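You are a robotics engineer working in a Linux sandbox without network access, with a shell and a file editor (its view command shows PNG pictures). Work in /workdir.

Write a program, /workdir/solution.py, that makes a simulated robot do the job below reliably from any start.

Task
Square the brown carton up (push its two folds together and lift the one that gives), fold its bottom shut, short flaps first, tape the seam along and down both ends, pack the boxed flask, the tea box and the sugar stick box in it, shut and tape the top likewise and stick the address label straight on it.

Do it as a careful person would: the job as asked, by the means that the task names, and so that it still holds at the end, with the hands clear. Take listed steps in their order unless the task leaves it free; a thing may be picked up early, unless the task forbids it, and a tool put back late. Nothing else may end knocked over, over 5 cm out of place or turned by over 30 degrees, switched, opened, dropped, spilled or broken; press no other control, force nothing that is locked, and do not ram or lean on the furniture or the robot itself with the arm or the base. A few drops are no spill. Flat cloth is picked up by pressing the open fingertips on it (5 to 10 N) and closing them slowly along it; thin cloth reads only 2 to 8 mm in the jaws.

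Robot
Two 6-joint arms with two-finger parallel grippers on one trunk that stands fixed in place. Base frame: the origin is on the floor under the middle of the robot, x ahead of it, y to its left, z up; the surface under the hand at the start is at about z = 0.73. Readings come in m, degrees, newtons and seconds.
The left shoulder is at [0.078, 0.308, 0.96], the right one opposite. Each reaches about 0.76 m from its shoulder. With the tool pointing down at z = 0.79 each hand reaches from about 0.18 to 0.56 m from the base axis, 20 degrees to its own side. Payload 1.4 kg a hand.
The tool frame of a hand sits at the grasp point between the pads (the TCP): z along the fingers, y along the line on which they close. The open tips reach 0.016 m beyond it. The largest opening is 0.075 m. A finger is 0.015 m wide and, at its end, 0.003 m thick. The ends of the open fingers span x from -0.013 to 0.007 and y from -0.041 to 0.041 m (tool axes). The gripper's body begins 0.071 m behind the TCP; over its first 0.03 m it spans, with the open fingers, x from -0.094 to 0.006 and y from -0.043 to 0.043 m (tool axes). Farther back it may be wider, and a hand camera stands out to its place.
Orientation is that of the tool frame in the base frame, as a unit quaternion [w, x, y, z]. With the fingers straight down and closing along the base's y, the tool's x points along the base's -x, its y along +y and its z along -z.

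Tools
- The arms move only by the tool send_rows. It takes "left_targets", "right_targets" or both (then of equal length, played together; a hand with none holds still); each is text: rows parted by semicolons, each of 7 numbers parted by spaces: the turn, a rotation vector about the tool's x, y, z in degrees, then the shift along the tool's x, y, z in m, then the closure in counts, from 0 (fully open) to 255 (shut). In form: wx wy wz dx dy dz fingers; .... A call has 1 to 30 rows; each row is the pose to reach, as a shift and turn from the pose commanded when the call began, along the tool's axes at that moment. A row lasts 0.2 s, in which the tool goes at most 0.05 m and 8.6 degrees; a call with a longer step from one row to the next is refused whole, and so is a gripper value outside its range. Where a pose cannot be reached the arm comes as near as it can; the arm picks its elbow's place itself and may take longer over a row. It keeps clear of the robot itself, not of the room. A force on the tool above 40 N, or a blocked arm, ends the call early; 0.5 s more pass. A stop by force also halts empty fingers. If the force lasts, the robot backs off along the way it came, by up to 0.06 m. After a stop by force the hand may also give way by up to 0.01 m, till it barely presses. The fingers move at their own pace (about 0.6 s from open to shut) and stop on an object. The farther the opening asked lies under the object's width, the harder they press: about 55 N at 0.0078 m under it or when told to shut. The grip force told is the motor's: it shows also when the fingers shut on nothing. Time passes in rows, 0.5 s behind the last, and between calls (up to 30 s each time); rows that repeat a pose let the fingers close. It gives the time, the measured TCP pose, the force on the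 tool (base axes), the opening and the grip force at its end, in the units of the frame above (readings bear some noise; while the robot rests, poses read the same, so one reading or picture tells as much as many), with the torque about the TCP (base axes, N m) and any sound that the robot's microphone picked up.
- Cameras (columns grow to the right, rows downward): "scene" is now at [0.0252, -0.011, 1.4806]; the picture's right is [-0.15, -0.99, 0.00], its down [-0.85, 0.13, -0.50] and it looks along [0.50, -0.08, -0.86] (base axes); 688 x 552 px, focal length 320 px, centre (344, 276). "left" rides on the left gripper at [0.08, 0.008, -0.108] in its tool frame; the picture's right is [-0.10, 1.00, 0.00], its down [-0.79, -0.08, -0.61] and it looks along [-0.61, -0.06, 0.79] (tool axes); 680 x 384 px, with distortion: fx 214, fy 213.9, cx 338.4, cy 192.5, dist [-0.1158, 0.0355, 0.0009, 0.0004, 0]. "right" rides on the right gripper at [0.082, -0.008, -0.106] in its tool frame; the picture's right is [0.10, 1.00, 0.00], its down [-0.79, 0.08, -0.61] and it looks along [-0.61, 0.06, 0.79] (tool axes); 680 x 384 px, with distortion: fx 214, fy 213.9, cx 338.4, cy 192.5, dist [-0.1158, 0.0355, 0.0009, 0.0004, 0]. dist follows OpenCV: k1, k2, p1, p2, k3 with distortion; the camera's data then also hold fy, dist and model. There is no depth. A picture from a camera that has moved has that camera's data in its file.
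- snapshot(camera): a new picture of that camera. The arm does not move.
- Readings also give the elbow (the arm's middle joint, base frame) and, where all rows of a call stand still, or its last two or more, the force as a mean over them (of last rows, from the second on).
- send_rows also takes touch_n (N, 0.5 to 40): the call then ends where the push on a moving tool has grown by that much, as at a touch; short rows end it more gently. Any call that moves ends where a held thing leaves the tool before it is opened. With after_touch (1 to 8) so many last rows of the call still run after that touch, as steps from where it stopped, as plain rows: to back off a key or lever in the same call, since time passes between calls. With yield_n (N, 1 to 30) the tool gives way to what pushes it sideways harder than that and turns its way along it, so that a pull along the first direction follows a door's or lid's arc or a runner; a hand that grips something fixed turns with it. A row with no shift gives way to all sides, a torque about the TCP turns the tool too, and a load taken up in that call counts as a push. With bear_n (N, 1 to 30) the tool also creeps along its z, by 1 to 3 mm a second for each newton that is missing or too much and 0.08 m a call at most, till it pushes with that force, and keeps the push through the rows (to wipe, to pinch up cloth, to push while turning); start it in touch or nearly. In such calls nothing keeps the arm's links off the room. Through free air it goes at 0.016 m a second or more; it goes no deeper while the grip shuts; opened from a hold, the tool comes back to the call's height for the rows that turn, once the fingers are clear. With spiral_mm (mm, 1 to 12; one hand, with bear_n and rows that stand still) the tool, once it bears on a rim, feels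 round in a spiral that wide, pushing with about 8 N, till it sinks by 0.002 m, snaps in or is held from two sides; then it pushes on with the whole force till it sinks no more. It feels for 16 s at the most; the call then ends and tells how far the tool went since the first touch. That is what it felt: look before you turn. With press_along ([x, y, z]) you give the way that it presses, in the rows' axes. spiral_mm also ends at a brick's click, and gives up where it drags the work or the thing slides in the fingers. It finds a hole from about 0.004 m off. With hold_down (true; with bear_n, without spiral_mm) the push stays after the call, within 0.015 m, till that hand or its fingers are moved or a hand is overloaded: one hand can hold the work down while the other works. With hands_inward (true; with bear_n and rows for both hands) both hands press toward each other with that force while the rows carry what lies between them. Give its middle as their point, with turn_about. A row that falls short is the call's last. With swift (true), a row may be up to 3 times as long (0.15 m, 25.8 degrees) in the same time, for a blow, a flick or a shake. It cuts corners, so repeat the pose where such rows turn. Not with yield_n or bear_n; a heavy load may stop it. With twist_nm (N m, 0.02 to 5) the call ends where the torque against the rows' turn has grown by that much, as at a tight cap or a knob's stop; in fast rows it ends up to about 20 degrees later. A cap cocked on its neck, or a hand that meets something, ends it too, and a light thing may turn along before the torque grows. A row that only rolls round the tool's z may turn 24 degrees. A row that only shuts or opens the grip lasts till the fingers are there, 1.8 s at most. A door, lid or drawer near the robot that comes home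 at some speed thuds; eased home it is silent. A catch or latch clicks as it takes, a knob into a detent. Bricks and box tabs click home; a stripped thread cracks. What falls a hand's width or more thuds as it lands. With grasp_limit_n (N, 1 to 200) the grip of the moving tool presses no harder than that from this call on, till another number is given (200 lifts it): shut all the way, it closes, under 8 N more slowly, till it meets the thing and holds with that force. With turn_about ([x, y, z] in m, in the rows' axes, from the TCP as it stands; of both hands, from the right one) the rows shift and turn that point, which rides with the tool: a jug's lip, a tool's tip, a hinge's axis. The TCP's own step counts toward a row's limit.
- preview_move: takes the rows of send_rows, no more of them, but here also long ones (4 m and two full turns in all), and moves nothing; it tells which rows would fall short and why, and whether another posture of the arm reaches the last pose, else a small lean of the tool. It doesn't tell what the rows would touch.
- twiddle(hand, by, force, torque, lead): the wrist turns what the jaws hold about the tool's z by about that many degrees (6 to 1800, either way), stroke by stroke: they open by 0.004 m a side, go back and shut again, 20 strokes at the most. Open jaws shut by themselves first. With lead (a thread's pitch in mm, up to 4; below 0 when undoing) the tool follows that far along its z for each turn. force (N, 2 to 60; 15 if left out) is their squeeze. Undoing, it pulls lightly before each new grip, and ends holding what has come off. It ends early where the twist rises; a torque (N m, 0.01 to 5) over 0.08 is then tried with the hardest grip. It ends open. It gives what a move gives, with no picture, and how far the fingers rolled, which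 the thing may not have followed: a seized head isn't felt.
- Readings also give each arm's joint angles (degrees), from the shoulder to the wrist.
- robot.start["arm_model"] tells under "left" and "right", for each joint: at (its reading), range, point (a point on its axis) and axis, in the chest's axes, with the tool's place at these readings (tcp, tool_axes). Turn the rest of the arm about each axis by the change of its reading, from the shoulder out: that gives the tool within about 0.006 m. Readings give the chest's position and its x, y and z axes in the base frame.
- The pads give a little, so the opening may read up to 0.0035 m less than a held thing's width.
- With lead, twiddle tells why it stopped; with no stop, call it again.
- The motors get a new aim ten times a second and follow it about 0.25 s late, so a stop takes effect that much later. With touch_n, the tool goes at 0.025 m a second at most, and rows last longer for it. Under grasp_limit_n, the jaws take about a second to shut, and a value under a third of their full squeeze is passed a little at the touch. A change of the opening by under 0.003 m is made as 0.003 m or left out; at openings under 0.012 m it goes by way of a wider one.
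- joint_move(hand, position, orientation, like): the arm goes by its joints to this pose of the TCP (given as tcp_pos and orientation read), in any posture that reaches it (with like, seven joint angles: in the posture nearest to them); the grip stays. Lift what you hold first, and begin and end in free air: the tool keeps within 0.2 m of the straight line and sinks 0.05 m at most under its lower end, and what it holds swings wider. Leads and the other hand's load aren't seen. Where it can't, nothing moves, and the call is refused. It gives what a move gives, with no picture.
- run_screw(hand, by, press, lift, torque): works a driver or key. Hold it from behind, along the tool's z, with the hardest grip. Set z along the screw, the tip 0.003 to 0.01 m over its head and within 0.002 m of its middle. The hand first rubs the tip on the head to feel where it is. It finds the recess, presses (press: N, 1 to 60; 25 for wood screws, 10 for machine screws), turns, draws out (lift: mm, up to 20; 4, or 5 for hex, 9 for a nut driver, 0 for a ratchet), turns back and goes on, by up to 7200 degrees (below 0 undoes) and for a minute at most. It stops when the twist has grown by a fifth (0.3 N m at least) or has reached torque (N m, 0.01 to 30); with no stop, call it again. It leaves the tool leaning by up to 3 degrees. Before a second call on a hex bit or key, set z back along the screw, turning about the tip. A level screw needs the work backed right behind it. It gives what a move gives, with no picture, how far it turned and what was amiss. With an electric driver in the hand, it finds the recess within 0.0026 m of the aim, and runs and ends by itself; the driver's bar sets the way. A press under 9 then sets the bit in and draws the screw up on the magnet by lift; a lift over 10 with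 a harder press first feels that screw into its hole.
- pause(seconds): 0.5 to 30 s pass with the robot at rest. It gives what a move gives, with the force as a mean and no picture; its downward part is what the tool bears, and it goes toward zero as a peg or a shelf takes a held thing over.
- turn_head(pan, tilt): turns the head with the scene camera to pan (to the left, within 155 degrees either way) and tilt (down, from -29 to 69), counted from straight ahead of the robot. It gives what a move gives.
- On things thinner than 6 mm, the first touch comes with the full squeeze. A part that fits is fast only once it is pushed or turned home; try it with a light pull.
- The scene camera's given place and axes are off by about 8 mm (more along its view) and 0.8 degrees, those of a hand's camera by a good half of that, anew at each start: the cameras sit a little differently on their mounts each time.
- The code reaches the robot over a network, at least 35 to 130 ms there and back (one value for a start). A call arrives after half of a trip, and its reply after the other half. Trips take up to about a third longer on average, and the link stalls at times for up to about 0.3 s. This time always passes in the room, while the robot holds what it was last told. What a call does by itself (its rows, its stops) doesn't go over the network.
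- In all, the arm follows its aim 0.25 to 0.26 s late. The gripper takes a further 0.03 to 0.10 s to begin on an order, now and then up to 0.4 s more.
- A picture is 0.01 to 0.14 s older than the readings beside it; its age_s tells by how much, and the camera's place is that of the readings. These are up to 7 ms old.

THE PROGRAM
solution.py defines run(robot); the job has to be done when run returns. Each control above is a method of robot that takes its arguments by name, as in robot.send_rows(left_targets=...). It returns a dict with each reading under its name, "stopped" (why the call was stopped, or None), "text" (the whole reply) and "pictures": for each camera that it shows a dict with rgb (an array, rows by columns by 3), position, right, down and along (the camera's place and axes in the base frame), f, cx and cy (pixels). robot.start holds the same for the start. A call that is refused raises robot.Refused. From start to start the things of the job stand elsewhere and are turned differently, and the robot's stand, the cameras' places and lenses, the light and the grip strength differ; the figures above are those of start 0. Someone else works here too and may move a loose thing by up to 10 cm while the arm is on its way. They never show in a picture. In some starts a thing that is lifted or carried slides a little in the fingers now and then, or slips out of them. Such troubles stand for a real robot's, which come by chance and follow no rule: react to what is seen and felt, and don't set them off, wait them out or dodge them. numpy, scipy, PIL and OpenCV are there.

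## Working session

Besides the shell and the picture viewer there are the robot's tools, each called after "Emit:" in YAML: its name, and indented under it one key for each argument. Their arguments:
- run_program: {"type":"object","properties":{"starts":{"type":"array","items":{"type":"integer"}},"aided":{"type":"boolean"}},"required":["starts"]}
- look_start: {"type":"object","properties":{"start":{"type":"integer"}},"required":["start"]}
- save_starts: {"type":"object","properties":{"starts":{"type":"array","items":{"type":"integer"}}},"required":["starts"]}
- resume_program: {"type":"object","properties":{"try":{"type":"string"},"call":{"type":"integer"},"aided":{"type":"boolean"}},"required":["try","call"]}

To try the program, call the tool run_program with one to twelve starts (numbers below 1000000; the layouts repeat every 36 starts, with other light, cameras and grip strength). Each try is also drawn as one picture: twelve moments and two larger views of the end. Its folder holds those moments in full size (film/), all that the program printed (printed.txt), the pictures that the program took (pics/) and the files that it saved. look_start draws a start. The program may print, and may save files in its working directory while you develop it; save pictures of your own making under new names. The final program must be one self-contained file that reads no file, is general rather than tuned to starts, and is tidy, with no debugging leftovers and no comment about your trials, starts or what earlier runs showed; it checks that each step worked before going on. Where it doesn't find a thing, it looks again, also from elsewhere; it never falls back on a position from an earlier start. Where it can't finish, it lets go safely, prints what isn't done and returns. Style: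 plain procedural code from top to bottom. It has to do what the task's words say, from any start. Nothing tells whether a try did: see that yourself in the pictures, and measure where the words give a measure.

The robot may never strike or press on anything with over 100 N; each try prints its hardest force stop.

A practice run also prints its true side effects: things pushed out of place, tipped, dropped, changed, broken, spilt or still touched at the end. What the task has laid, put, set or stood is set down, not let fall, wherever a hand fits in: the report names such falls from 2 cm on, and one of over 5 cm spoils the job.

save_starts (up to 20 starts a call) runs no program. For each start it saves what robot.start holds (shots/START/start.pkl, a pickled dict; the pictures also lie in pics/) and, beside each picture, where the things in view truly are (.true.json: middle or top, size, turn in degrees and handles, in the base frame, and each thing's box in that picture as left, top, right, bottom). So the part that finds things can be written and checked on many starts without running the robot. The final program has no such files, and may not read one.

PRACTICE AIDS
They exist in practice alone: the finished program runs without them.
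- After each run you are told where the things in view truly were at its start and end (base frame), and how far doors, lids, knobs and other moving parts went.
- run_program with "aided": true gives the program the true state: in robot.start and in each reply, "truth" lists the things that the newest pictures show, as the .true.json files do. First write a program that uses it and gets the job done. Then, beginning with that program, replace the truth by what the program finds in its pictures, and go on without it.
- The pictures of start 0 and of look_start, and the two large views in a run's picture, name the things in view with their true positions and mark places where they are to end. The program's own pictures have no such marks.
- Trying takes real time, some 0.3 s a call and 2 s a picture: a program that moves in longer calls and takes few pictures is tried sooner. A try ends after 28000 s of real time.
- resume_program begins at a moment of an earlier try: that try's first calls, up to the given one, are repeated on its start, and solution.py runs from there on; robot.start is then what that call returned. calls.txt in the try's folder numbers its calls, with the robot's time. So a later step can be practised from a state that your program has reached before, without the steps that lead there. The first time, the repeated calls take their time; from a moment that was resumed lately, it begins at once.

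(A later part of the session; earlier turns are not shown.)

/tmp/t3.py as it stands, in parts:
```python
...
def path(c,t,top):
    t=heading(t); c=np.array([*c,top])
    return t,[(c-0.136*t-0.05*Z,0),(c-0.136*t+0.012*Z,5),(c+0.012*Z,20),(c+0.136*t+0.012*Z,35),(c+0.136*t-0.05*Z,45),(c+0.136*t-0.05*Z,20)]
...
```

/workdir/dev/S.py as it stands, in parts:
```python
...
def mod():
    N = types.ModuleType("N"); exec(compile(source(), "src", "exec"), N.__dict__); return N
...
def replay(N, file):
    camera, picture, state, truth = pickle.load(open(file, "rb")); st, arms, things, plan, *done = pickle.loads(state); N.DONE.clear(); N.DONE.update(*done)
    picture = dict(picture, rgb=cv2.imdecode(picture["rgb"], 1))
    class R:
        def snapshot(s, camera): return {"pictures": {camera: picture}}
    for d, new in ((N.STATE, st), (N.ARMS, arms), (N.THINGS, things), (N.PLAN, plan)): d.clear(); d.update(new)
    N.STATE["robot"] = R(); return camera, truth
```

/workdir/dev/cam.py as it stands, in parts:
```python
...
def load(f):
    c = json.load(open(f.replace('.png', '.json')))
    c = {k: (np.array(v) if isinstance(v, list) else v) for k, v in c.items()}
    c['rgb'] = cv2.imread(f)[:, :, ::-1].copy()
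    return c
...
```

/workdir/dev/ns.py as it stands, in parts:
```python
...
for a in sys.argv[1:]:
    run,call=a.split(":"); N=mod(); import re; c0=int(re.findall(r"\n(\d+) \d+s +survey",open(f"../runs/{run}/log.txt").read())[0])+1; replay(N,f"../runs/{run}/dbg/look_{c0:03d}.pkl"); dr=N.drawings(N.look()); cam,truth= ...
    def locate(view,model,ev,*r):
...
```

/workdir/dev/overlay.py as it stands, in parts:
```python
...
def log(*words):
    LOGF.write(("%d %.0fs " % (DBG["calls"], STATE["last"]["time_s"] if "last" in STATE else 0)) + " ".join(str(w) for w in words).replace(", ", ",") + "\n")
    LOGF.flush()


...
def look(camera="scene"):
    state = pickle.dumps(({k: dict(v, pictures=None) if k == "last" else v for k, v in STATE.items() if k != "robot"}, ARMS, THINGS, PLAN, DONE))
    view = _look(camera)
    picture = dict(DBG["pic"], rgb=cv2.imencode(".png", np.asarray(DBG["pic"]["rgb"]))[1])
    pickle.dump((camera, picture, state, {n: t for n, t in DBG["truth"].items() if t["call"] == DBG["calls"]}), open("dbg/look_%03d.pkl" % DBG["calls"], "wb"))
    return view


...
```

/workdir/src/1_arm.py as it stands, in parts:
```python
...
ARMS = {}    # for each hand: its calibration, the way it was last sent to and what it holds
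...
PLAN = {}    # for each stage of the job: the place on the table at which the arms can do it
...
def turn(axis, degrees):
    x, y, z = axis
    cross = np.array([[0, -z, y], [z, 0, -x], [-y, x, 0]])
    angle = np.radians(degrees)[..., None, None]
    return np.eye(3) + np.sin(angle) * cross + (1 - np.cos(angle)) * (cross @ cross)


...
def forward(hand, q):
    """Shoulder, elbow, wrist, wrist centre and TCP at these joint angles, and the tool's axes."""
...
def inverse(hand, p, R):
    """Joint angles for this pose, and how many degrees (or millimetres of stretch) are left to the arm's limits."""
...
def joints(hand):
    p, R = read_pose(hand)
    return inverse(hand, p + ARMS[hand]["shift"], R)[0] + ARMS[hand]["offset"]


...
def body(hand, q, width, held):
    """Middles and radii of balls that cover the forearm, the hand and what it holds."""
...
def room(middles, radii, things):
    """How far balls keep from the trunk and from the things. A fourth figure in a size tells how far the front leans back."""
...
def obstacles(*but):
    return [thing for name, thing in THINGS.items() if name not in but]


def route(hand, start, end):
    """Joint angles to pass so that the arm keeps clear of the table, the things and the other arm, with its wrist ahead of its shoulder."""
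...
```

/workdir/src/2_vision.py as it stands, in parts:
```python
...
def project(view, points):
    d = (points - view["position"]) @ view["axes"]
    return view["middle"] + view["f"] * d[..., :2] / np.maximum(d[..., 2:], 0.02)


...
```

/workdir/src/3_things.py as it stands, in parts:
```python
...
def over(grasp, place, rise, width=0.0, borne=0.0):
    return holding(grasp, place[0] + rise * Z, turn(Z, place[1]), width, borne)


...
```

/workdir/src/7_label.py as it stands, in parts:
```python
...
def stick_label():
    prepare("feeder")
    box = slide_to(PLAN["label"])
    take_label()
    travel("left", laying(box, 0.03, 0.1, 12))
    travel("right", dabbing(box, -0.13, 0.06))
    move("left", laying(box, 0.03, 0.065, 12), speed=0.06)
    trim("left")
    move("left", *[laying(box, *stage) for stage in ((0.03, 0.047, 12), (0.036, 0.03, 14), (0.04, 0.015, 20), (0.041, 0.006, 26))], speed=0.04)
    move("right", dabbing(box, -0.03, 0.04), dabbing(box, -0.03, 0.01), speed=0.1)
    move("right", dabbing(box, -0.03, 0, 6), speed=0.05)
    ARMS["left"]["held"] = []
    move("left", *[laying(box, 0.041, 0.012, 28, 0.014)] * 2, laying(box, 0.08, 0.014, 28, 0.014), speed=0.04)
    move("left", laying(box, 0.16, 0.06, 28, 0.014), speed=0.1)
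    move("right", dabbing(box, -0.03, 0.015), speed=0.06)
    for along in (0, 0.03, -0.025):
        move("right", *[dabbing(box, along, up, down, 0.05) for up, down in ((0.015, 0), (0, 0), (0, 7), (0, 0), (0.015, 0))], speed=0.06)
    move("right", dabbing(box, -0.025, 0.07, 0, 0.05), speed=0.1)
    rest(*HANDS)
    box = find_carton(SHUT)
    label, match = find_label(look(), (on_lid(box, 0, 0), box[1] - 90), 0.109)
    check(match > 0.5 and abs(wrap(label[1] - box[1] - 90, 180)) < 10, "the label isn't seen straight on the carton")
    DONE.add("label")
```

```bash
cd /workdir; sed -n 330,510p src/2_vision.py; cat dev/x5.py; cat dev/overlay.py
```

```text
    size = LYING[form] if form in LYING else (0.177, 0.247, RIM[form] + 0.004 + FLAP * cos(min(*folds, 90)))
    return on_table(*place[0][:2]), place[1], size


def note_carton(form, place, folds=OPEN):
    THINGS["carton"] = carton_at(form, place, folds)
    STATE.update(form=form, folds=np.array(folds, float))


def on_rim(form, place):
    return on_table(*place[0][:2]) + RIM.get(form, 0) * Z, place[1]


def drawings(view):
    """The colours of the leaflet's drawings of cartons; NaN elsewhere."""
    leaflet = outline(view, posed([LEAFLET], *THINGS["leaflet"][0][:2], THINGS["leaflet"][1]))
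    return np.where(cv2.dilate(leaflet * (tinted(view, BROWN) > 0), np.ones((5, 5)))[..., None] > 0, view["colour"], np.nan)


def match_carton(view, form, folds, wide):
    """How well the carton is seen in this form, near where it was or anywhere, and its place, shear and folds."""
    evidence, shears = np.where(np.isnan(STATE["drawings"][..., 0]), tinted(view, BROWN), np.nan), (0, -35, -65) if form == "lying" else (0,)
    guesses = [(*THINGS["carton"][0][:2], THINGS["carton"][1], 0, *folds)] if "carton" in THINGS else []
    if wide:
        guesses += [(*(spot - 0.085 * sin(shear) * heading(yaw + 90)[:2]), yaw, shear, *folds) for shear in shears for yaw in range(-60, 91, 30)
                    for spot in blobs(view, evidence, TABLE + 0.1, 1)]
    if not guesses:
        return 0, form, None
    spread = (0.02, 0.02, 12, 2 if "bottom taped" in DONE else 15 if form == "lying" else 5, 4, 4, 4, 4)
    x, match = locate(view, lambda x: posed(carton_parts(form, x[3], x[4:]), *x[:3]), evidence, guesses, spread)
    x[2] = wrap(x[2], 180) if form in LYING else wrap(x[2] - 30, 180) + 30
    return match, form, x


def accept_carton(match, form, x):
    check(match > 0.65, "the carton isn't seen")
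    note_carton(form, (x[:2], x[2]), x[4:])
    STATE["shear"] = x[3]
    return on_rim(form, THINGS["carton"])


def find_carton(folds=None):
    """Looks for the carton, whose flaps should stand at `folds`, where it should be and then anywhere.
    Returns the middle of its rim (of its footprint while it lies) and its yaw."""
    folds = STATE["folds"] if folds is None else folds
    found = match_carton(look(), STATE["form"], folds, False)
    if found[0] < 0.72:
        found = match_carton(look(), STATE["form"], folds, True)
    return accept_carton(*found)


def confirm_carton():
    """Makes sure that the carton is still where it was when the hands set out, unless the arms hide too much of it."""
    name, view = "flat" if "flat" in THINGS else "carton", look()
    centre, yaw, size = before = THINGS[name]
    if view["hidden"][outline(view, posed([block(size[2] / 2 * Z, size)], *centre[:2], yaw)) > 0].mean() > 0.65:
        return
    if name == "flat":
        match, now, THINGS[name] = find(name, view), THINGS[name], before
    else:
        match, _, x = match_carton(view, STATE["form"], STATE["folds"], False)
        now = x[:2], x[2]
    check(match > 0.55 and apart((centre[:2], yaw), (now[0][:2], now[1])) < 0.02, "the carton was moved")


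def sprung_back():
    """The angles at which the upper flaps stand when they are let go."""
    return np.maximum(0.58 * (STATE["bent"] - 12.6), 0)


def plausible(view, match, form, x):
    """A match of the outline counts less if the top has the wrong shade: a face is bright, an open carton is dark inside."""
    if x is None:
        return 0
    corners = np.vstack(posed(carton_parts(form, x[3], x[4:]), *x[:3]))
    top = outline(view, [corners[corners[:, 2] > corners[:, 2].max() - 0.03]])
    bright = (view["colour"][..., 2][top > 0] > -0.3).sum() / (top.sum() + 1)
    expected = 1 if form in LYING else np.interp(x[4:].min(), (10, 45, 80), (0.15, 0.7, 1))
    return match - 0.5 * abs(bright - expected) + 0.02 * (form == STATE["form"])


def recognise_carton():
    """Finds out how the carton stands after it was tipped, or after something went wrong."""
    if STATE["bent"].any():
        forms = [(STATE["form"], sprung_back())] + [(STATE["form"], SHUT)] * (STATE["strips"] > 0)
    elif "bottom taped" in DONE:
        forms = [("upright", OPEN)] + [("bottom up", SHUT), ("on end", OPEN)] * (not DONE & set(BOXES))
    else:
        forms = [("lying", OPEN)] + [("bottom up", OPEN)] * (STATE["form"] != "flat")
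    view = look()
    found = max((match_carton(view, form, folds, True) for form, folds in forms), key=lambda found: plausible(view, *found))
    if STATE["form"] in ("flat", "lying") and find("flat", view) > max(found[0] - 0.05, 0.65):
        THINGS.pop("carton", None)
        STATE["form"] = "flat"
    else:
        accept_carton(*found)
        THINGS.pop("flat", None)
        STATE["sealed"] = STATE["bent"].any() and STATE["folds"].min() > 75


# ---------------------------------------------------------------- calibration

LOOKS = {"left": [((0.30, 0.12, 0.90), (-25, 85, 0)), ((0.42, 0.10, 0.88), (-40, 60, 0)), ((0.40, 0.20, 0.90), (20, 75, 0)),
                  ((0.42, 0.05, 0.90), (-75, 35, 50)), ((0.42, 0.05, 0.90), (-60, 30, -60))],
         "right": [((0.30, -0.30, 0.90), (20, 85, 0)), ((0.42, -0.25, 0.88), (5, 55, 0)), ((0.40, -0.45, 0.90), (30, 70, 0)),
                   ((0.43, -0.28, 0.88), (55, 46, 0)), ((0.42, -0.22, 0.90), (20, 30, -90))]}


def calibrate_scene():
    """Finds how the scene camera sits on its mount from the outline of the robot's own base plate."""
    STATE["robot"].turn_head(pan=-10, tilt=62)
    view = look()
    dark = -2 * np.exp(2 * view["colour"][..., 2])
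    error, agree = fit(lambda x: [(corrected(view, x), [PLATE], dark)], np.zeros(6), (0.01, 0.01, 0.02, 0.02, 0.02, 0.02), (14, 7, 4, 2, 2))
    check(agree > 60, "the base plate isn't seen")
    STATE["mount"]["scene"] = STATE["mount"]["scene"] + error
    find_edges(corrected(view, error))


def take_looks(hand):
    """Pictures of the things from several postures, each with the pose at which it was taken."""
    looks = []
    for p, angles in LOOKS[hand]:
        travel(hand, way(p, tool(*angles), WIDE))
        looks.append((look(hand), joints(hand), pose(hand)))
    rest(hand)
    return looks


def calibrate_arm(hand, looks, home):
    """Finds the hand camera's place from the fingers in its pictures, then the offsets of the joints from the things in them.
    The readings' position is about true in the posture `home`."""
    view, _, (p, R) = looks[0]
    light = np.log(cv2.GaussianBlur(np.max([v["rgb"].mean(2) for v, _, _ in looks], axis=0), (0, 0), 0.7) + 1)
    dark = 1 - (np.clip(light - np.median(light[300:330, 300:380]), 0.15, 0.75) - 0.15) / 0.3
    fingers = [p + (part * [1, SIDE[hand], 1]) @ R.T for part in FINGERS]
    mount = fit(lambda x: [(corrected(view, np.r_[x, 0, 0, 0]), fingers, dark)], np.zeros(3), np.full(3, 0.005), (24, 16, 10, 5, 3, 2))[0]
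    marks = []
    for view, q, at in looks:
        for name in (*BOXES, "flat"):
            parts, evidence = shape(name, view)[:2]
            marks.append((posed(parts, *THINGS[name][0][:2], THINGS[name][1]), evidence))

    def shift(x):
        return forward(hand, home)[0][4] - forward(hand, home + x[:6])[0][4] + x[6:9]

    def scenes(x):
        views = []
        for view, q, at in looks:
            points, axes = forward(hand, q + x[:6])
            views += [carried(corrected(view, np.r_[mount, x[9:]]), at, (points[4] + shift(x), axes))] * 4
        return [(view, *mark) for view, mark in zip(views, marks)]

    x, agree = fit(scenes, np.zeros(12), (0.7, 0.7, 0.7, 2.5, 2.5, 2.5) + (0.002,) * 3 + (0.005,) * 3, (24, 16, 10, 6, 3, 2))
    check(agree > 300, "the %s hand's pictures don't match the scene" % hand)
    STATE["mount"][hand] = np.r_[mount, x[9:]]
    ARMS[hand].update(offset=x[:6], shift=shift(x))
    ARMS[hand]["way"] = way(*pose(hand), WIDE)


def get_bearings():
    rest(*HANDS)
    STATE["table colour"].clear()
    calibrate_scene()
    THINGS.clear()
    names = (*BOXES, "flat", "gun", "feeder", "leaflet")
    survey(*names)
    STATE["drawings"] = drawings(look())
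    STATE.setdefault("gun place", THINGS["gun"])
    for hand in HANDS:
        if not ARMS[hand]["offset"].any():
            before, looks = dict(THINGS), take_looks(hand)
            survey(*names)
            check(all(apart(before[name], THINGS[name]) < 0.015 for name in (*BOXES, "flat")), "something was moved")
            calibrate_arm(hand, looks, ARMS[hand]["home"])
    DONE.add("bearings")


def experiment(robot):
    """practice only: lets things go on purpose in mid-travel, to exercise the recoveries"""
    G = globals()
    rng = np.random.default_rng(int(abs(robot.start["left_tcp_pos"][0] * 1e6 + robot.start["right_tcp_pos"][1] * 1e5)))
    left = {"gun": 4, "box": 2, "tow": 1}
    travel0, follow0, stand_up0 = G["travel"], G["follow"], G["stand_up"]

    def travel(hand, goal):
        kind = "gun" if ARMS[hand]["held"] and ARMS[hand]["grasp"][0] == "gun" else "box"
        far = np.linalg.norm(goal[0] - pose(hand)[0]) > 0.2
        if not (ARMS[hand]["held"] and opening(hand) > 0.015 and far and left[kind] and rng.random() < (0.5 if kind == "gun" else 0.35)):
            return travel0(hand, goal)
        left[kind] -= 1

        def cut(paths, **k):
            G["follow"] = follow0
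            path = paths[hand]
            n = max(1, int(len(path) * rng.uniform(0.2, 1)))
            follow0({hand: path[:n]}, **k)
            follow0({hand: [(*path[n - 1][:2], opening(hand) + 0.03, np.zeros(6))] * 4})
            ARMS[hand]["held"] = []
            snap("scene", "forced")
            log("TROUBLE FORCED", ARMS[hand]["grasp"][0], n, len(path), changes())
            raise Trouble("forced")
        G["follow"] = cut
        try:
            travel0(hand, goal)
        finally:
            G["follow"] = follow0

    def stand_up(goal):
        stand_up0(goal)
        if left["tow"] and STATE["form"] in RIM and (STATE["form"] == "upright" or rng.random() < 0.5):
            left["tow"] -= 1
            place = THINGS["carton"][0] + [rng.uniform(0, 0.06), -rng.uniform(0.08, 0.13), 0], THINGS["carton"][1] + rng.uniform(0, 25)
            log("TROUBLE FORCED tow", mm(place[0]), place[1])
            tow(place)

    G.update(travel=travel, stand_up=stand_up)
    _run(robot)


# ================================================================ debug overlay
import sys, os, pickle, time, traceback, base64, zlib
DBG = {"calls": 0, "truth": {}, "told": {}, "ang": "", "n": 0}
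LOGF = open("log.txt", "w")
os.makedirs("dbg", exist_ok=True)
NAMES = {"boxed flask": "flask", "tea box": "tea", "sugar stick box": "sugar", "red tape gun": "gun", "label feeder": "feeder", "address label": "label",
         "brown carton": "C", "brown carton inside": "in"}


def log(*words):
    LOGF.write(("%d %.0fs " % (DBG["calls"], STATE["last"]["time_s"] if "last" in STATE else 0)) + " ".join(str(w) for w in words).replace(", ", ",") + "\n")
    LOGF.flush()


def mm(v):
    return (np.asarray(v) * 1000).round().astype(int).tolist()


class Spy:
    def __init__(s, robot):
        s.robot, s.start, s.Refused = robot, robot.start, robot.Refused
        s.note(robot.start)

    def note(s, r):
        for t in r.get("truth", []) or []:
            DBG["truth"][NAMES.get(t["name"], t["name"].replace("brown carton ", ""))] = dict(t, call=DBG["calls"])

    def __getattr__(s, name):
        def call(**k):
            DBG["calls"] += 1
            r = getattr(s.robot, name)(**k)
            s.note(r)
            for key in r:
                if "out of reach" in key:
                    log("SHORT", where(), key[:5], r[key][:110])
            if r.get("heard"):
                DBG["heard"] = DBG.get("heard", "") + " " + str(r["heard"])
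            if name == "snapshot":
                DBG["pic"] = r["pictures"][k["camera"]]
                if KEEP:
                    cv2.imwrite("dbg/%03d_%s_%s.jpg" % (DBG["calls"], k["camera"], DBG.get("tag") or where().split(":")[0]), np.asarray(DBG["pic"]["rgb"])[:, :, ::-1], [1, 92])
            return r
        return call


def where():
    f = sys._getframe(1)
    while f.f_code.co_name in ("move", "both", "travel", "rest", "roll", "follow", "call", "look", "logged", "snap", "survey", "find_carton", "find", "check", "accept_carton", "glance", "__getattr__") and f.f_back:
        f = f.f_back
    return "%s:%d" % (f.f_code.co_name, f.f_lineno)


def changes():
    s, T = "", DBG["truth"]
    for n, t in T.items():
        if "now" in t or t["call"] != DBG["calls"] or (n == "C" and "in" in T and T["in"]["call"] == DBG["calls"] and STATE["form"] in RIM):
            continue
        v = np.r_[np.array(t.get("centre", t.get("top"))) * 1000, t.get("yaw", 0), t.get("tilt", 0)]
        if n == "in" and STATE["form"] not in RIM:
            continue
        if n in DBG["told"] and np.abs(v - DBG["told"][n]).max() > 3.5:
            s += " %s=%s" % (n, v.round().astype(int).tolist())
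        if n not in DBG["told"] or np.abs(v - DBG["told"][n]).max() > 3.5:
            DBG["told"][n] = v
    for n, t in sorted(T.items()):
        if "now" in t and n not in ("back wall", "right wall") and t["call"] == DBG["calls"]:
            k = ("k" if "back" in n else n[0]) + n.split()[1][0]
            if abs(t["now"] - DBG["told"].get(k, 0)) > 2.5:
                DBG["told"][k] = t["now"]
                s += " %s=%d" % (k, t["now"])
    return s


def snap(camera="scene", tag=None):
    DBG["tag"] = tag
    STATE["robot"].snapshot(camera=camera)
    DBG["tag"] = None


_follow = follow


def follow(paths, **k):
    at, trouble = where(), None
    if sys._getframe(2).f_code.co_name == "travel":
        at += "T"
    try:
        _follow(paths, **k)
    except Trouble as e:
        trouble = e
    s = at
    for h in HANDS:
        if h in paths or ARMS[h]["way"][3].any():
            s += " |%s%s e%s r%.0f F%s o%.1f" % (h[0].upper(), mm(pose(h)[0]) if h in paths else "", mm(lag(h)), skew(h), np.round(STATE["last"][h + "_wrist_force"]).astype(int).tolist(), 1000 * opening(h))
    if "right" in paths and sys._getframe(2).f_code.co_name == "roll":
        s += " ro%s" % mm(roller_on(sys._getframe(2).f_locals["box"]))
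    log(s, "|" + changes(), DBG.pop("heard", ""), "STOP %s" % trouble if trouble else "")
    if trouble or at.split(":")[0] in SNAP:
        snap("scene", at.replace(":", "_"))
    if trouble:
        raise trouble


_look = look


def look(camera="scene"):
    state = pickle.dumps(({k: dict(v, pictures=None) if k == "last" else v for k, v in STATE.items() if k != "robot"}, ARMS, THINGS, PLAN, DONE))
    view = _look(camera)
    picture = dict(DBG["pic"], rgb=cv2.imencode(".png", np.asarray(DBG["pic"]["rgb"]))[1])
    pickle.dump((camera, picture, state, {n: t for n, t in DBG["truth"].items() if t["call"] == DBG["calls"]}), open("dbg/look_%03d.pkl" % DBG["calls"], "wb"))
    return view


_find = find


def find(name, view):
    seen = _find(name, view)
    t, s = DBG["truth"].get(name), ""
    if seen:
        s = "%s %.0f" % (mm(THINGS[name][0][:2]), THINGS[name][1])
    if seen and t and t["call"] == DBG["calls"]:
        s += " err %s %.0f" % (mm(THINGS[name][0][:2] - t["centre"][:2]), wrap(THINGS[name][1] - t["yaw"] - 90 * (name in ("feeder", "leaflet")), 180))
    old = DBG.get("f" + name)
    DBG["f" + name] = THINGS.get(name) if seen else None
    if not seen or old is None or apart(old, THINGS[name]) > 0.008 or sys._getframe(1).f_code.co_name == "pick_up":
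        DBG["finds"] = DBG.get("finds", "") + " [%s %.2f %s]" % (name, seen, s)
    if sys._getframe(1).f_code.co_name not in ("survey", "<listcomp>"):
        log("  find", DBG.pop("finds", ""))
    return seen


_survey = survey


def survey(*needed):
    try:
        return _survey(*needed)
    finally:
        log("  survey", DBG.pop("finds", ""), changes())


_accept_carton, _match_carton, _bare_length, _find_label = accept_carton, match_carton, bare_length, find_label


def match_carton(view, form, folds, wide):
    found = _match_carton(view, form, folds, wide)
    if wide:
        DBG["wide"] = DBG.get("wide", "") + " %s:%.2f" % (form, found[0])
    return found


def accept_carton(match, form, x):
    try:
        return _accept_carton(match, form, x)
    finally:
        t, s = DBG["truth"].get("in"), ""
        if t and t["call"] == DBG["calls"] and form in RIM:
            s = "err %s %.0f" % (mm(x[:2] - t["top"][:2]), wrap(x[2] - t["yaw"] - 90, 180))
        log("  carton", where(), form, "%.2f" % match, mm(x[:2]), "%.0f" % x[2], "sh%.0f" % x[3], s, DBG.pop("wide", ""), changes())


def bare_length(*a):
    length = _bare_length(*a)
    log("  BARE", mm(length))
    return length


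def find_label(*a):
    label, match = _find_label(*a)
    t = DBG["truth"].get("label")
    log("  LABEL %.2f" % match, mm(label[0][:2]), "%.0f" % label[1], "true %s %.0f" % (mm(t["centre"]), t["yaw"]) if t else "")
    return label, match


_note_slip = note_slip


def note_slip():
    try:
        _note_slip()
    finally:
        (p, R), t, s = pose("right"), DBG["truth"].get("gun"), ""
        for _, spot, grip in (FOR_TAPING, ARMS["right"]["grasp"]):
            s += " err%s tilt %.1f" % (mm(p + R @ grip.T @ (0.029 * Z - spot) - (t["centre"] if t else 0)), np.degrees(np.arccos((R @ grip.T)[2, 2])))
        log("  SLIP", mm(spot - HANDLE), "%.1f" % rotvec(grip @ FOR_TAPING[2].T)[1], s, "true", t and t["tilt"])


_make_plan = make_plan


def make_plan(*a):
    STATE["scores"], t = {}, time.time()
    zones = _make_plan(*a)
    log("  plan", *["%s=%s%d(%.1f)" % (n, mm(p[0][:2]), p[1], STATE["scores"][n]) for n, p in PLAN.items() if n in STATE["scores"] and DBG.get("p" + n) is not p and not DBG.update({"p" + n: p})], "%.1fs" % (time.time() - t))
    return zones


_calibrate_arm = calibrate_arm


def calibrate_arm(hand, *a):
    try:
        _calibrate_arm(hand, *a)
    finally:
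        log("  calib", hand, ARMS[hand]["offset"].round(1).tolist(), mm(ARMS[hand]["shift"]), mm(STATE["mount"][hand]))


_check = check


def check(worked, complaint):
    if not worked:
        log("TROUBLE", where(), complaint)
        snap("scene", "trouble")
    _check(worked, complaint)


class Done(Exception):
    pass


def checkpoint(name, extra=None):
    state = {k: v for k, v in STATE.items() if k not in ("robot", "last")}
    pickle.dump((state, ARMS, THINGS, PLAN, DONE), open("dbg/ck_%d.pkl" % DBG["calls"], "wb"))
    log("=====", name, "real %.0fs" % (time.time() - T0))


def logged(number, name, step):
    def logged():
        if number > UNTIL:
            raise Done()
        checkpoint("%d %s" % (number, name), number)
        step()
    return logged


ATTEMPTS = TRIES
STEPS = [(name, logged(number, name, step), done) for number, (name, step, done) in enumerate(STEPS)]
_run, _begin, T0 = run, begin, time.time()


def begin(robot):
    _begin(robot)
    if RESUME:
        state, arms, things, plan, done = pickle.loads(zlib.decompress(base64.b64decode(RESUME[1])))
        DBG["calls"] = RESUME[0]
        THINGS.clear()
        STATE.update(state), [ARMS[h].update(arms[h]) for h in HANDS], THINGS.update(things), PLAN.update(plan)
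        DONE.update(done)


def run(robot):
    try:
        if "experiment" in globals():
            robot = Spy(robot)
            begin(robot)
            experiment(robot)
        else:
            _run(Spy(robot))
    except Done:
        pass
    except Exception:
        log("Traceback", [(f.name, f.lineno) for f in traceback.extract_tb(sys.exc_info()[2])], repr(sys.exc_info()[1]))
        print(traceback.format_exc()[-100:])
    log("END real %.0fs" % (time.time() - T0))
```

```bash
cd /workdir/dev; export OMP_NUM_THREADS=1 OPENBLAS_NUM_THREADS=1; cat h2.py; cat S.py; cat > h3.py <<'E'
import S,sys,pickle,numpy as np,cv2
N=S.mod()
tiles=[]
for a in sys.argv[1:]:
    r,c=a.split(":")
    f="../runs/%s/dbg/look_%03d.pkl"%(r,int(c))
    view,truth=S.replay(N,f)[:2]
    t=truth["gun"]; print(a,{k:v for k,v in t.items() if k not in("name","box","call")})
    u=N.project(view,np.array(t["centre"])).astype(int)
    im=cv2.copyMakeBorder(view["rgb"],80,80,80,80,0)[u[1]+10:u[1]+150,u[0]+10:u[0]+150]
    tiles.append(cv2.resize(im,None,fx=3,fy=3,interpolation=cv2.INTER_CUBIC)[:,:,::-1])
while len(tiles)%3: tiles.append(tiles[0]*0)
cv2.imwrite("../v/a.png",np.vstack([np.hstack(tiles[i:i+3]) for i in range(0,len(tiles),3)]))
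E
```

```text
from S import *
import sys
ims=[]
for a in sys.argv[1:]:
    run,call=a.split(":"); N=mod(); cam,truth=replay(N,f"../runs/{run}/dbg/look_{int(call):03d}.pkl"); lo=N.locate; v=N.look(cam); t=truth["gun"]; N.THINGS.pop("gun",None)
    c=N.project(v,np.array(t["centre"])).astype(int); W=np.s_[max(c[1]-70,0):max(c[1]-70,0)+140,c[0]-70:c[0]+70]; im=cv2.resize(v["rgb"][W],None,fx=2.5,fy=2.5); E=[]
    def locate(view,model,ev,g,*r):
        x,m=lo(view,model,ev,g,*r); print(a,np.round(x*[1000,1000,1],0),round(m,2)); E.append(ev)
        cv2.drawContours(im,cv2.findContours(cv2.resize(N.outline(view,model(x))[W],None,fx=2.5,fy=2.5,interpolation=0),cv2.RETR_LIST,1)[0],-1,(0,255,255),1)
        return x,m
    N.locate=locate; print(N.find("gun",v),t["centre"],t["yaw"]); ev=E[0][W]
    ims+=[im,cv2.resize(np.dstack([np.where(np.isnan(ev),128,(ev>0)*255),np.where(np.isnan(ev),0,(ev+1)*127),np.where(np.isnan(ev),128,0)]).astype(np.uint8),None,fx=2.5,fy=2.5)]
cv2.imwrite("../v/a.png",np.hstack(ims)[:,:,::-1])
"""offline access to the source"""
import types, glob, pickle, json, cv2, numpy as np
from cam import load
from V import sheet, draw
def source(): return "".join(open(f).read() for f in sorted(glob.glob("/workdir/src/[0-9]_*.py")))
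def mod():
    N = types.ModuleType("N"); exec(compile(source(), "src", "exec"), N.__dict__); return N
class Still:
    """a robot that shows given pictures"""
    def __init__(s, last, files): s.start = last; s.files = files
    def snapshot(s, camera): return dict(s.start, pictures={camera: load(s.files[camera])})
    def turn_head(s, **k): pass
def replay(N, file):
    camera, picture, state, truth = pickle.load(open(file, "rb")); st, arms, things, plan, *done = pickle.loads(state); N.DONE.clear(); N.DONE.update(*done)
    picture = dict(picture, rgb=cv2.imdecode(picture["rgb"], 1))
    class R:
        def snapshot(s, camera): return {"pictures": {camera: picture}}
    for d, new in ((N.STATE, st), (N.ARMS, arms), (N.THINGS, things), (N.PLAN, plan)): d.clear(); d.update(new)
    N.STATE["robot"] = R(); return camera, truth
```

```bash
cd /workdir/dev; export OMP_NUM_THREADS=1 OPENBLAS_NUM_THREADS=1; sed -i 's/view,truth=S.replay(N,f)\[:2\]/cam,truth=S.replay(N,f); view=N.look(cam)/' h3.py; python3 h3.py 105_start13:478 105_start19:448 105_start9:248 105_start9:455 105_start2:250 102_start34:464
```

```text
Traceback (most recent call last):
  File "/workdir/dev/h3.py", line 7, in <module>
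    cam,truth=S.replay(N,f); view=N.look(cam)
              ~~~~~~~~^^^^^
  File "/workdir/dev/S.py", line 14, in replay
    camera, picture, state, truth = pickle.load(open(file, "rb")); st, arms, things, plan, *done = pickle.loads(state); N.DONE.clear(); N.DONE.update(*done)
                                                ~~~~^^^^^^^^^^^^
FileNotFoundError: [Errno 2] No such file or directory: '../runs/105_start13/dbg/look_478.pkl'
```

View /workdir/v/a.png

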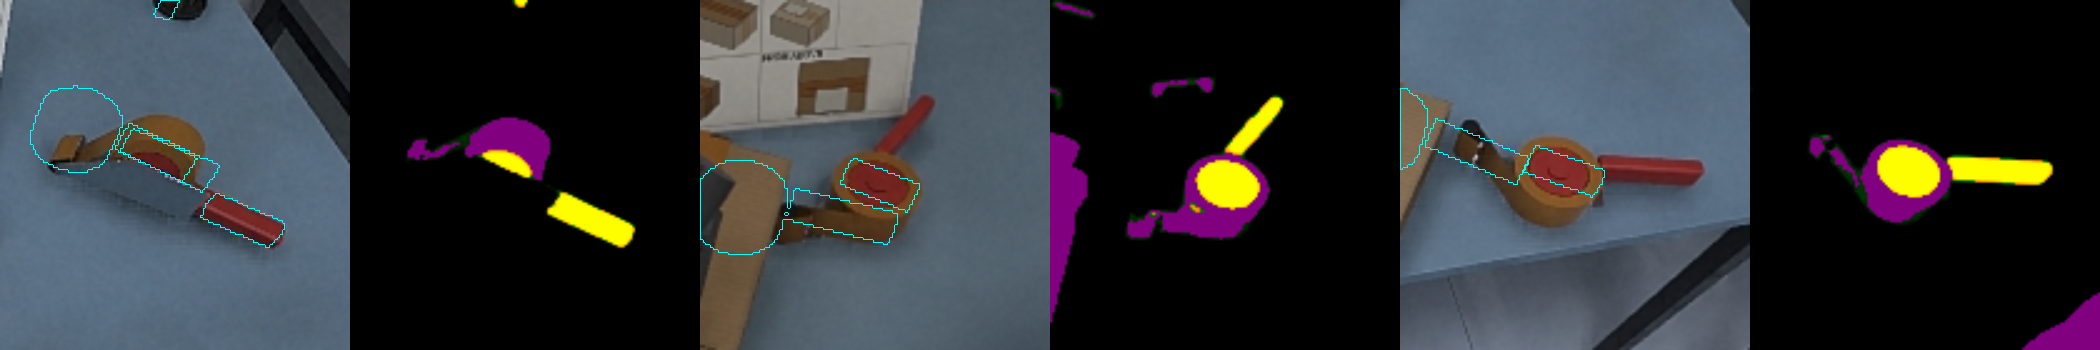

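```bash
cd /workdir/dev; export OMP_NUM_THREADS=1 OPENBLAS_NUM_THREADS=1; cat > nf.py <<'E'
import glob,pickle,sys
out=[]
for d in sorted(sum([glob.glob("../runs/%s_start*"%r) for r in sys.argv[1:]],[])):
    last=None
    for f in sorted(glob.glob(d+"/dbg/look_*.pkl")):
        cam,pic,st,tr=pickle.load(open(f,"rb")); t=tr.get("gun")
        if cam!="scene" or not t or t["tilt"]<8: continue
        s,arms,things,*_=pickle.loads(st)
        if arms["right"]["held"]: continue
        v=(round(t["centre"][0],2),round(t["centre"][1],2),round(t["centre"][2],3),round(t["yaw"]),round(t["tilt"]))
        if v!=last: print(d[8:]+":"+f[-7:-4],v)
        last=v
E
python3 nf.py 102 104 105
```

```text
102_start34:462 (0.53, -0.56, 0.776, 52, 90)
105_start13:489 (0.58, -0.64, 0.757, 131, 176)
105_start19:448 (0.54, -0.56, 0.758, 126, 174)
105_start19:456 (0.49, -0.5, 0.757, 122, 176)
105_start9:246 (0.39, -0.48, 0.757, 110, 176)
105_start9:423 (0.38, -0.48, 0.757, 111, 176)
105_start9:431 (0.39, -0.47, 0.757, 107, 176)
105_start9:439 (0.39, -0.47, 0.757, 111, 176)
105_start9:447 (0.38, -0.47, 0.757, 112, 175)
105_start9:455 (0.37, -0.47, 0.757, 113, 176)
105_start9:466 (0.35, -0.48, 0.757, 114, 176)
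105_start9:467 (0.34, -0.48, 0.757, 114, 174)
105_start9:468 (0.34, -0.48, 0.757, 114, 175)
105_start9:469 (0.34, -0.48, 0.758, 114, 174)
```

```bash
cd /workdir/dev; export OMP_NUM_THREADS=1 OPENBLAS_NUM_THREADS=1; python3 h3.py 105_start13:489 105_start19:448 105_start9:246 105_start9:455 105_start2:250 102_start34:464
```

```text
105_start13:489 {'centre': [0.578, -0.644, 0.757], 'size': [0.307, 0.125, 0.058], 'yaw': 131.0, 'tilt': 176, 'foot_top_z': [0.717, 0.798], 'handles': [[0.626, -0.726, 0.751]]}
105_start19:448 {'centre': [0.538, -0.558, 0.758], 'size': [0.307, 0.125, 0.058], 'yaw': 126.0, 'tilt': 174, 'foot_top_z': [0.715, 0.8], 'handles': [[0.578, -0.643, 0.751]]}
105_start9:246 {'centre': [0.391, -0.483, 0.757], 'size': [0.307, 0.125, 0.058], 'yaw': 110.0, 'tilt': 176, 'foot_top_z': [0.717, 0.798], 'handles': [[0.407, -0.576, 0.751]]}
105_start9:455 {'centre': [0.37, -0.475, 0.757], 'size': [0.307, 0.125, 0.058], 'yaw': 113.0, 'tilt': 176, 'foot_top_z': [0.716, 0.798], 'handles': [[0.39, -0.567, 0.751]]}Traceback (most recent call last):
  File "/workdir/dev/h3.py", line 8, in <module>
    t=truth["gun"]; print(a,{k:v for k,v in t.items() if k not in("name","box","call")})
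      ~~~~~^^^^^^^
KeyError: 'gun'
```

View /workdir/v/a.png

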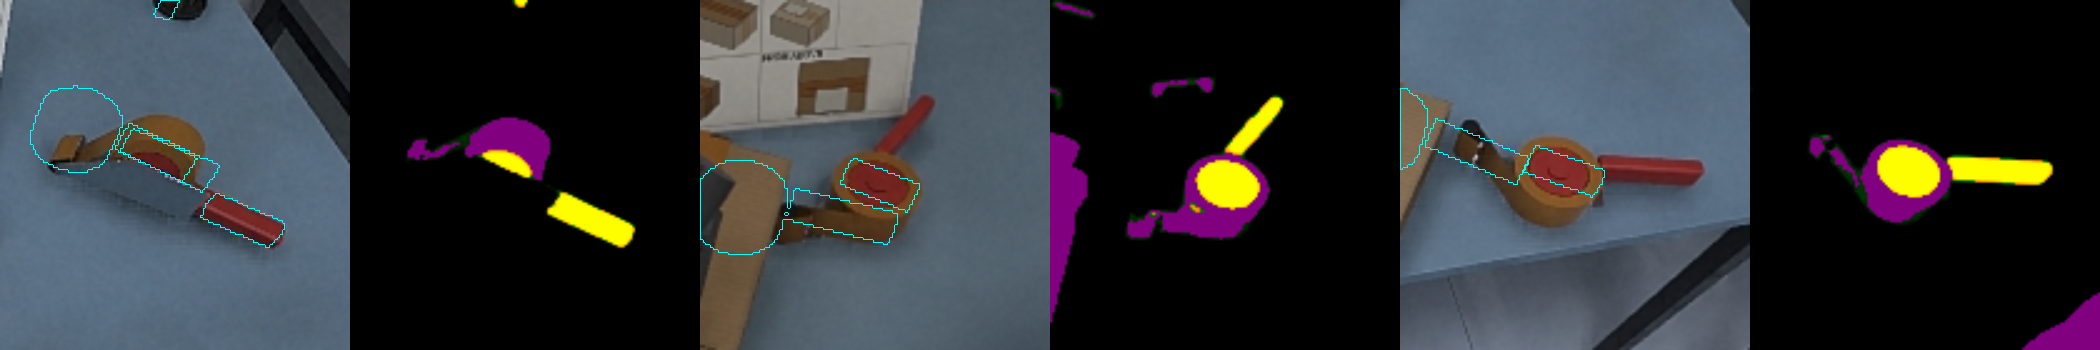

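```bash
cd /workdir/dev; export OMP_NUM_THREADS=1 OPENBLAS_NUM_THREADS=1; rm ../v/a.png; python3 h3.py 105_start13:489 105_start19:448 105_start9:246 105_start9:455 102_start34:462 102_start34:464 | tail -2
```

```text
102_start34:462 {'centre': [0.526, -0.565, 0.776], 'size': [0.307, 0.125, 0.058], 'yaw': 52.0, 'tilt': 90, 'foot_top_z': [0.696, 0.855], 'handles': [[0.469, -0.636, 0.748]]}
102_start34:464 {'centre': [0.526, -0.565, 0.776], 'size': [0.307, 0.125, 0.058], 'yaw': 52.0, 'tilt': 90, 'foot_top_z': [0.696, 0.855], 'handles': [[0.469, -0.636, 0.748]]}
```

View /workdir/v/a.png

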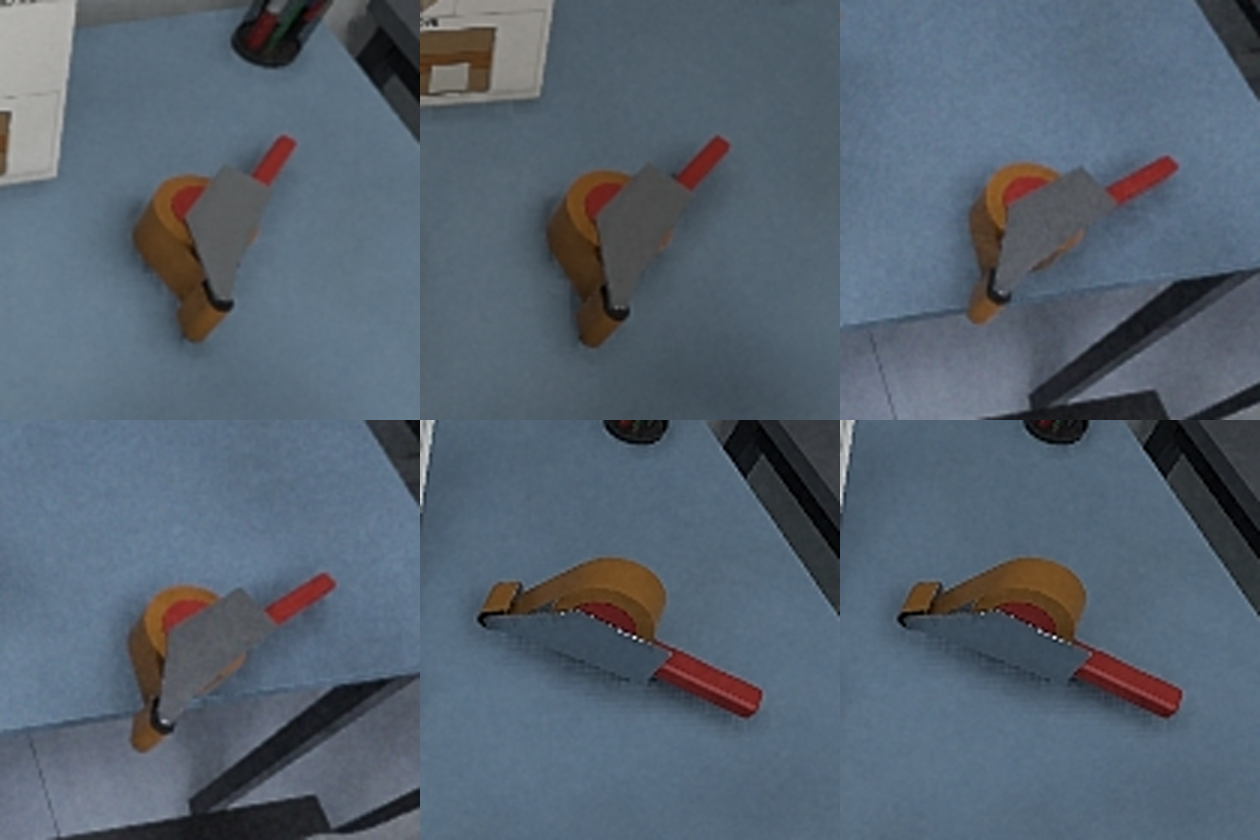

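```bash
cd /workdir/dev; export OMP_NUM_THREADS=1 OPENBLAS_NUM_THREADS=1; cat > t12.py <<'E'
from S import *
import sys,re
for run in sys.argv[1:]:
    L=open(f"../runs/{run}/log.txt").read().split("\n")
    calls=[int(l.split()[0]) for l in L if " SLIP " in l]
    for c in calls[:1]+calls[-1:]:
        N=mod(); cam,truth=replay(N,f"../runs/{run}/dbg/look_{c:03d}.pkl")
        g=N.FOR_TAPING; q1=N.joints("right"); q0=N.inverse("right",*N.over(g,N.PLAN["gun"],0.075)[:2])[0]
        def show(tag,path):
            q=np.vstack([np.linspace(a,b,20) for a,b in zip(path,path[1:])]); pts,R=N.forward("right",q)
            m,r=N.body("right",q,0,N.ARMS["right"]["held"]); low=(m[:,-5:,2]-r[-5:]).min(1)-0.73
            i=np.linspace(0,len(q)-1,7).astype(int)
            print(run,c,tag,len(path),"len %.2f"%np.linalg.norm(np.diff(m[:,-5],axis=0),axis=1).sum(),"roll",[tuple((m[k,-5]*100).round().astype(int).tolist()) for k in i],"low",(low[i]*100).round().astype(int).tolist(),"room %.3f"%N.room(m,r,N.obstacles()).min())
        print(q0.round(),q1.round())
        show("straight",[q0,q1])
        for k in range(2): show("rrt",[q0]+N.route("right",q0,q1))
E
python3 t12.py 102_start25 105_start13 | sed 's/, /,/g'
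```

```text
[-47.  51.  70.  64.  76.  68.] [ -2.  50.  38.  39.  26. -34.]
102_start25 193 straight 2 len 0.40 roll [(43,-47,83),(45,-43,86),(48,-40,87),(51,-37,88),(56,-33,90),(61,-28,92),(67,-19,99)] low [4,7,8,9,11,10,13] room -0.027
102_start25 193 rrt 3 len 0.66 roll [(43,-47,83),(49,-45,87),(62,-44,94),(74,-37,110),(73,-31,106),(70,-25,102),(67,-19,99)] low [4,8,10,23,19,15,13] room 0.020
102_start25 193 rrt 3 len 0.75 roll [(43,-47,83),(48,-42,89),(60,-36,100),(66,-22,121),(68,-21,114),(68,-20,107),(67,-19,99)] low [4,10,15,34,26,19,13] room 0.020
[-47.  51.  70.  64.  76.  68.] [ -7.  50.  54.  25.  24. -37.]
102_start25 385 straight 2 len 0.36 roll [(43,-47,83),(45,-43,85),(47,-41,85),(50,-38,85),(55,-36,85),(60,-32,86),(68,-24,91)] low [4,6,6,6,6,4,5] room -0.037
102_start25 385 rrt 4 len 0.98 roll [(43,-47,83),(38,-51,93),(31,-53,102),(48,-50,100),(68,-28,113),(70,-26,102),(68,-24,91)] low [4,14,23,17,26,15,5] room 0.014
102_start25 385 rrt 3 len 0.70 roll [(43,-47,83),(47,-42,91),(55,-38,100),(63,-29,117),(66,-28,109),(67,-26,101),(68,-24,91)] low [4,12,18,29,22,14,5] room 0.014
[-45.  54.  66.  65.  76.  70.] [ -7.  58.  24.  45.  26. -33.]
105_start13 218 straight 2 len 0.36 roll [(43,-47,83),(45,-44,86),(48,-41,87),(51,-39,88),(55,-36,90),(60,-33,92),(67,-25,98)] low [4,7,8,9,11,10,12] room -0.036
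105_start13 218 rrt 3 len 0.65 roll [(43,-47,83),(48,-46,87),(60,-48,94),(73,-44,110),(72,-38,106),(70,-32,102),(67,-25,98)] low [4,8,10,22,18,15,12] room 0.019
105_start13 218 rrt 4 len 0.80 roll [(43,-47,83),(42,-46,88),(40,-45,93),(52,-43,98),(68,-29,122),(69,-27,110),(67,-25,98)] low [4,9,14,17,35,23,12] room 0.019
[-45.  54.  66.  65.  76.  70.] [ -7.  58.  24.  45.  26. -33.]
105_start13 218 straight 2 len 0.36 roll [(43,-47,83),(45,-44,86),(48,-41,87),(51,-39,88),(55,-36,90),(60,-33,92),(67,-25,98)] low [4,7,8,9,11,10,12] room -0.036
105_start13 218 rrt 3 len 0.65 roll [(43,-47,83),(48,-46,87),(60,-48,94),(73,-44,110),(72,-38,106),(70,-32,102),(67,-25,98)] low [4,8,10,22,18,15,12] room 0.019
105_start13 218 rrt 4 len 0.80 roll [(43,-47,83),(42,-46,88),(40,-45,93),(52,-43,98),(68,-29,122),(69,-27,110),(67,-25,98)] low [4,9,14,17,35,23,12] room 0.019
```

```bash
cd /workdir/dev; export OMP_NUM_THREADS=1 OPENBLAS_NUM_THREADS=1; cat > h4.py <<'E'
from S import *
N=mod()
for a,off,pts,roll,droop in (("105_start9:246",(840,0),[(1082,165),(1116,202),(1045,255),(1000,296),(993,275),(1008,208)],180,4),("105_start13:489",(0,0),[(227,166),(268,187),(250,240),(228,305),(205,283),(186,220)],180,4),
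   ("102_start34:462",(420,420),[(672,655),(655,680),(600,672),(480,622),(545,608),(585,613)],90,6)):
    r,c=a.split(":"); cam,truth=replay(N,f"../runs/{r}/dbg/look_{c}.pkl"); v=N.look(cam); t=truth["gun"]
    c0=np.array(t["centre"]); u=N.project(v,c0).astype(int); px=(np.array(pts)-off-1)/3+u-70
    A=N.turn(N.Z,t["yaw"])@N.turn(N.Y,-droop)@N.turn(N.X,roll)
    rays=np.c_[(px-v["middle"])/v["f"],np.ones(len(px))]@v["axes"].T; o=(v["position"]-c0)@A; d=rays@A
    print(a,((o+d*(-0.028-o[2])/d[:,2:])[:,:2]*1000).round().astype(int).tolist(), ((np.array(t["handles"][0])-c0)@A*1000).round())
E
python3 h4.py; cat g2.py; grep -n "gun flat\|locate_handle\|GUN\b" ../src/*.py overlay.py dry.py | cut -c1-110
```

```text
105_start9:246 [[-46, 23], [-45, -30], [70, -43], [143, -58], [134, -36], [66, 18]] [-93. -17.  -0.]
105_start13:489 [[-43, 16], [-40, -30], [48, -44], [147, -60], [135, -31], [65, 18]] [-94. -18.  -1.]
102_start34:462 [[-41, 21], [-47, -21], [4, -45], [147, -54], [95, 7], [58, 24]] [-93. -18.  -1.]
"""gun finder over saved looks: cold and warm"""
from S import *
import sys,re
from multiprocessing import Pool
def one(d):
    out=[]; N=mod(); lastt=None
    for f in sorted(glob.glob(d+"/dbg/*_*.jpg")):
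        m=re.search(r"(\d+)_(scene|right)_(prepare|ready_gun|return_gun|shift_gun|get_bearings|pick_up)\.jpg",f)
        if not m: continue
        try: cam,truth=replay(N,f"{d}/dbg/look_{m[1]}.pkl")
        except FileNotFoundError: continue
        t=truth.get("gun")
        if not t or t["centre"][2]>.79 or "edges" not in N.STATE or (cam=="scene" and m[3]=="pick_up"): continue
        key=(cam,*np.round(np.array(t["centre"])*100),round(t["yaw"]/5))
        if key==lastt: continue
        lastt=key; v=N.look(cam)
        for cold in ((0,1) if cam=="scene" else (0,)):
            if cold: N.THINGS.pop("gun",None)
            elif "gun" not in N.THINGS: continue
            s=N.find("gun",v); g=N.THINGS.get("gun")
            out.append((d[8:]+":"+m[1],cam,cold,s,N.STATE["gun flat"],t["tilt"],*((np.r_[N.turn(N.Z,-t["yaw"])[:2,:2]@(g[0][:2]-t["centre"][:2])*1000,N.wrap(g[1]-t["yaw"])]) if s else (0,0,0))))
    return out
R=sum(Pool(2).map(one,sorted(glob.glob("../runs/10[124]_*"))),[])
for cam,cold in (("scene",0),("scene",1),("right",0)):
    A=[r for r in R if r[1]==cam and r[2]==cold]; good=[r for r in A if r[3] and r[4]==(r[5]<10) and np.hypot(r[6],r[7])<22 and abs(r[8])<8]
    G=np.array([[r[3],*r[6:]] for r in good]); print(cam,cold,len(good),"/",len(A),"match",np.percentile(G[:,0],[0,5,50]).round(2),"mean",G[:,1:].mean(0).round(1),"sd",G[:,1:].std(0).round(1))
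    for r in [r for r in A if r not in good][:8]: print("   ",r[0],"%.2f"%r[3],r[4],r[5],np.round(r[6:]))
../src/2_vision.py:209:GUN = [ROLL, block((-0.09, -0.018, 0), (0.126, 0.022, 0.03))]
../src/2_vision.py:226:        return [part + 0.029 * Z for part in GUN], warm, (0.307, 0.125, 0.058), range(0
../src/2_vision.py:239:def locate_handle(view):
../src/2_vision.py:261:    handle, seen = locate_handle(view) if name == "gun" and match < 0.68 else (None, 0)
../src/2_vision.py:266:        STATE["gun flat"] = match > 0.62
../src/2_vision.py:267:        if not STATE["gun flat"] and seen > 0.5:
../src/3_things.py:157:        if STATE["gun flat"] and (rating > 0.15 or near):
../src/5_close.py:379:        if not STATE["gun flat"] or grasp_ease("right", FOR_TAPING, THINGS["gun"], obsta
../src/5_close.py:420:    check(STATE["gun flat"] and np.linalg.norm(centre - place[0]) < 0.042 and abs(wrap(y
dry.py:13:    N.begin(R()); N.THINGS.clear(); N.THINGS.update(L[s][1]); N.STATE["edges"]=L[s][0]; N.STATE["she
```

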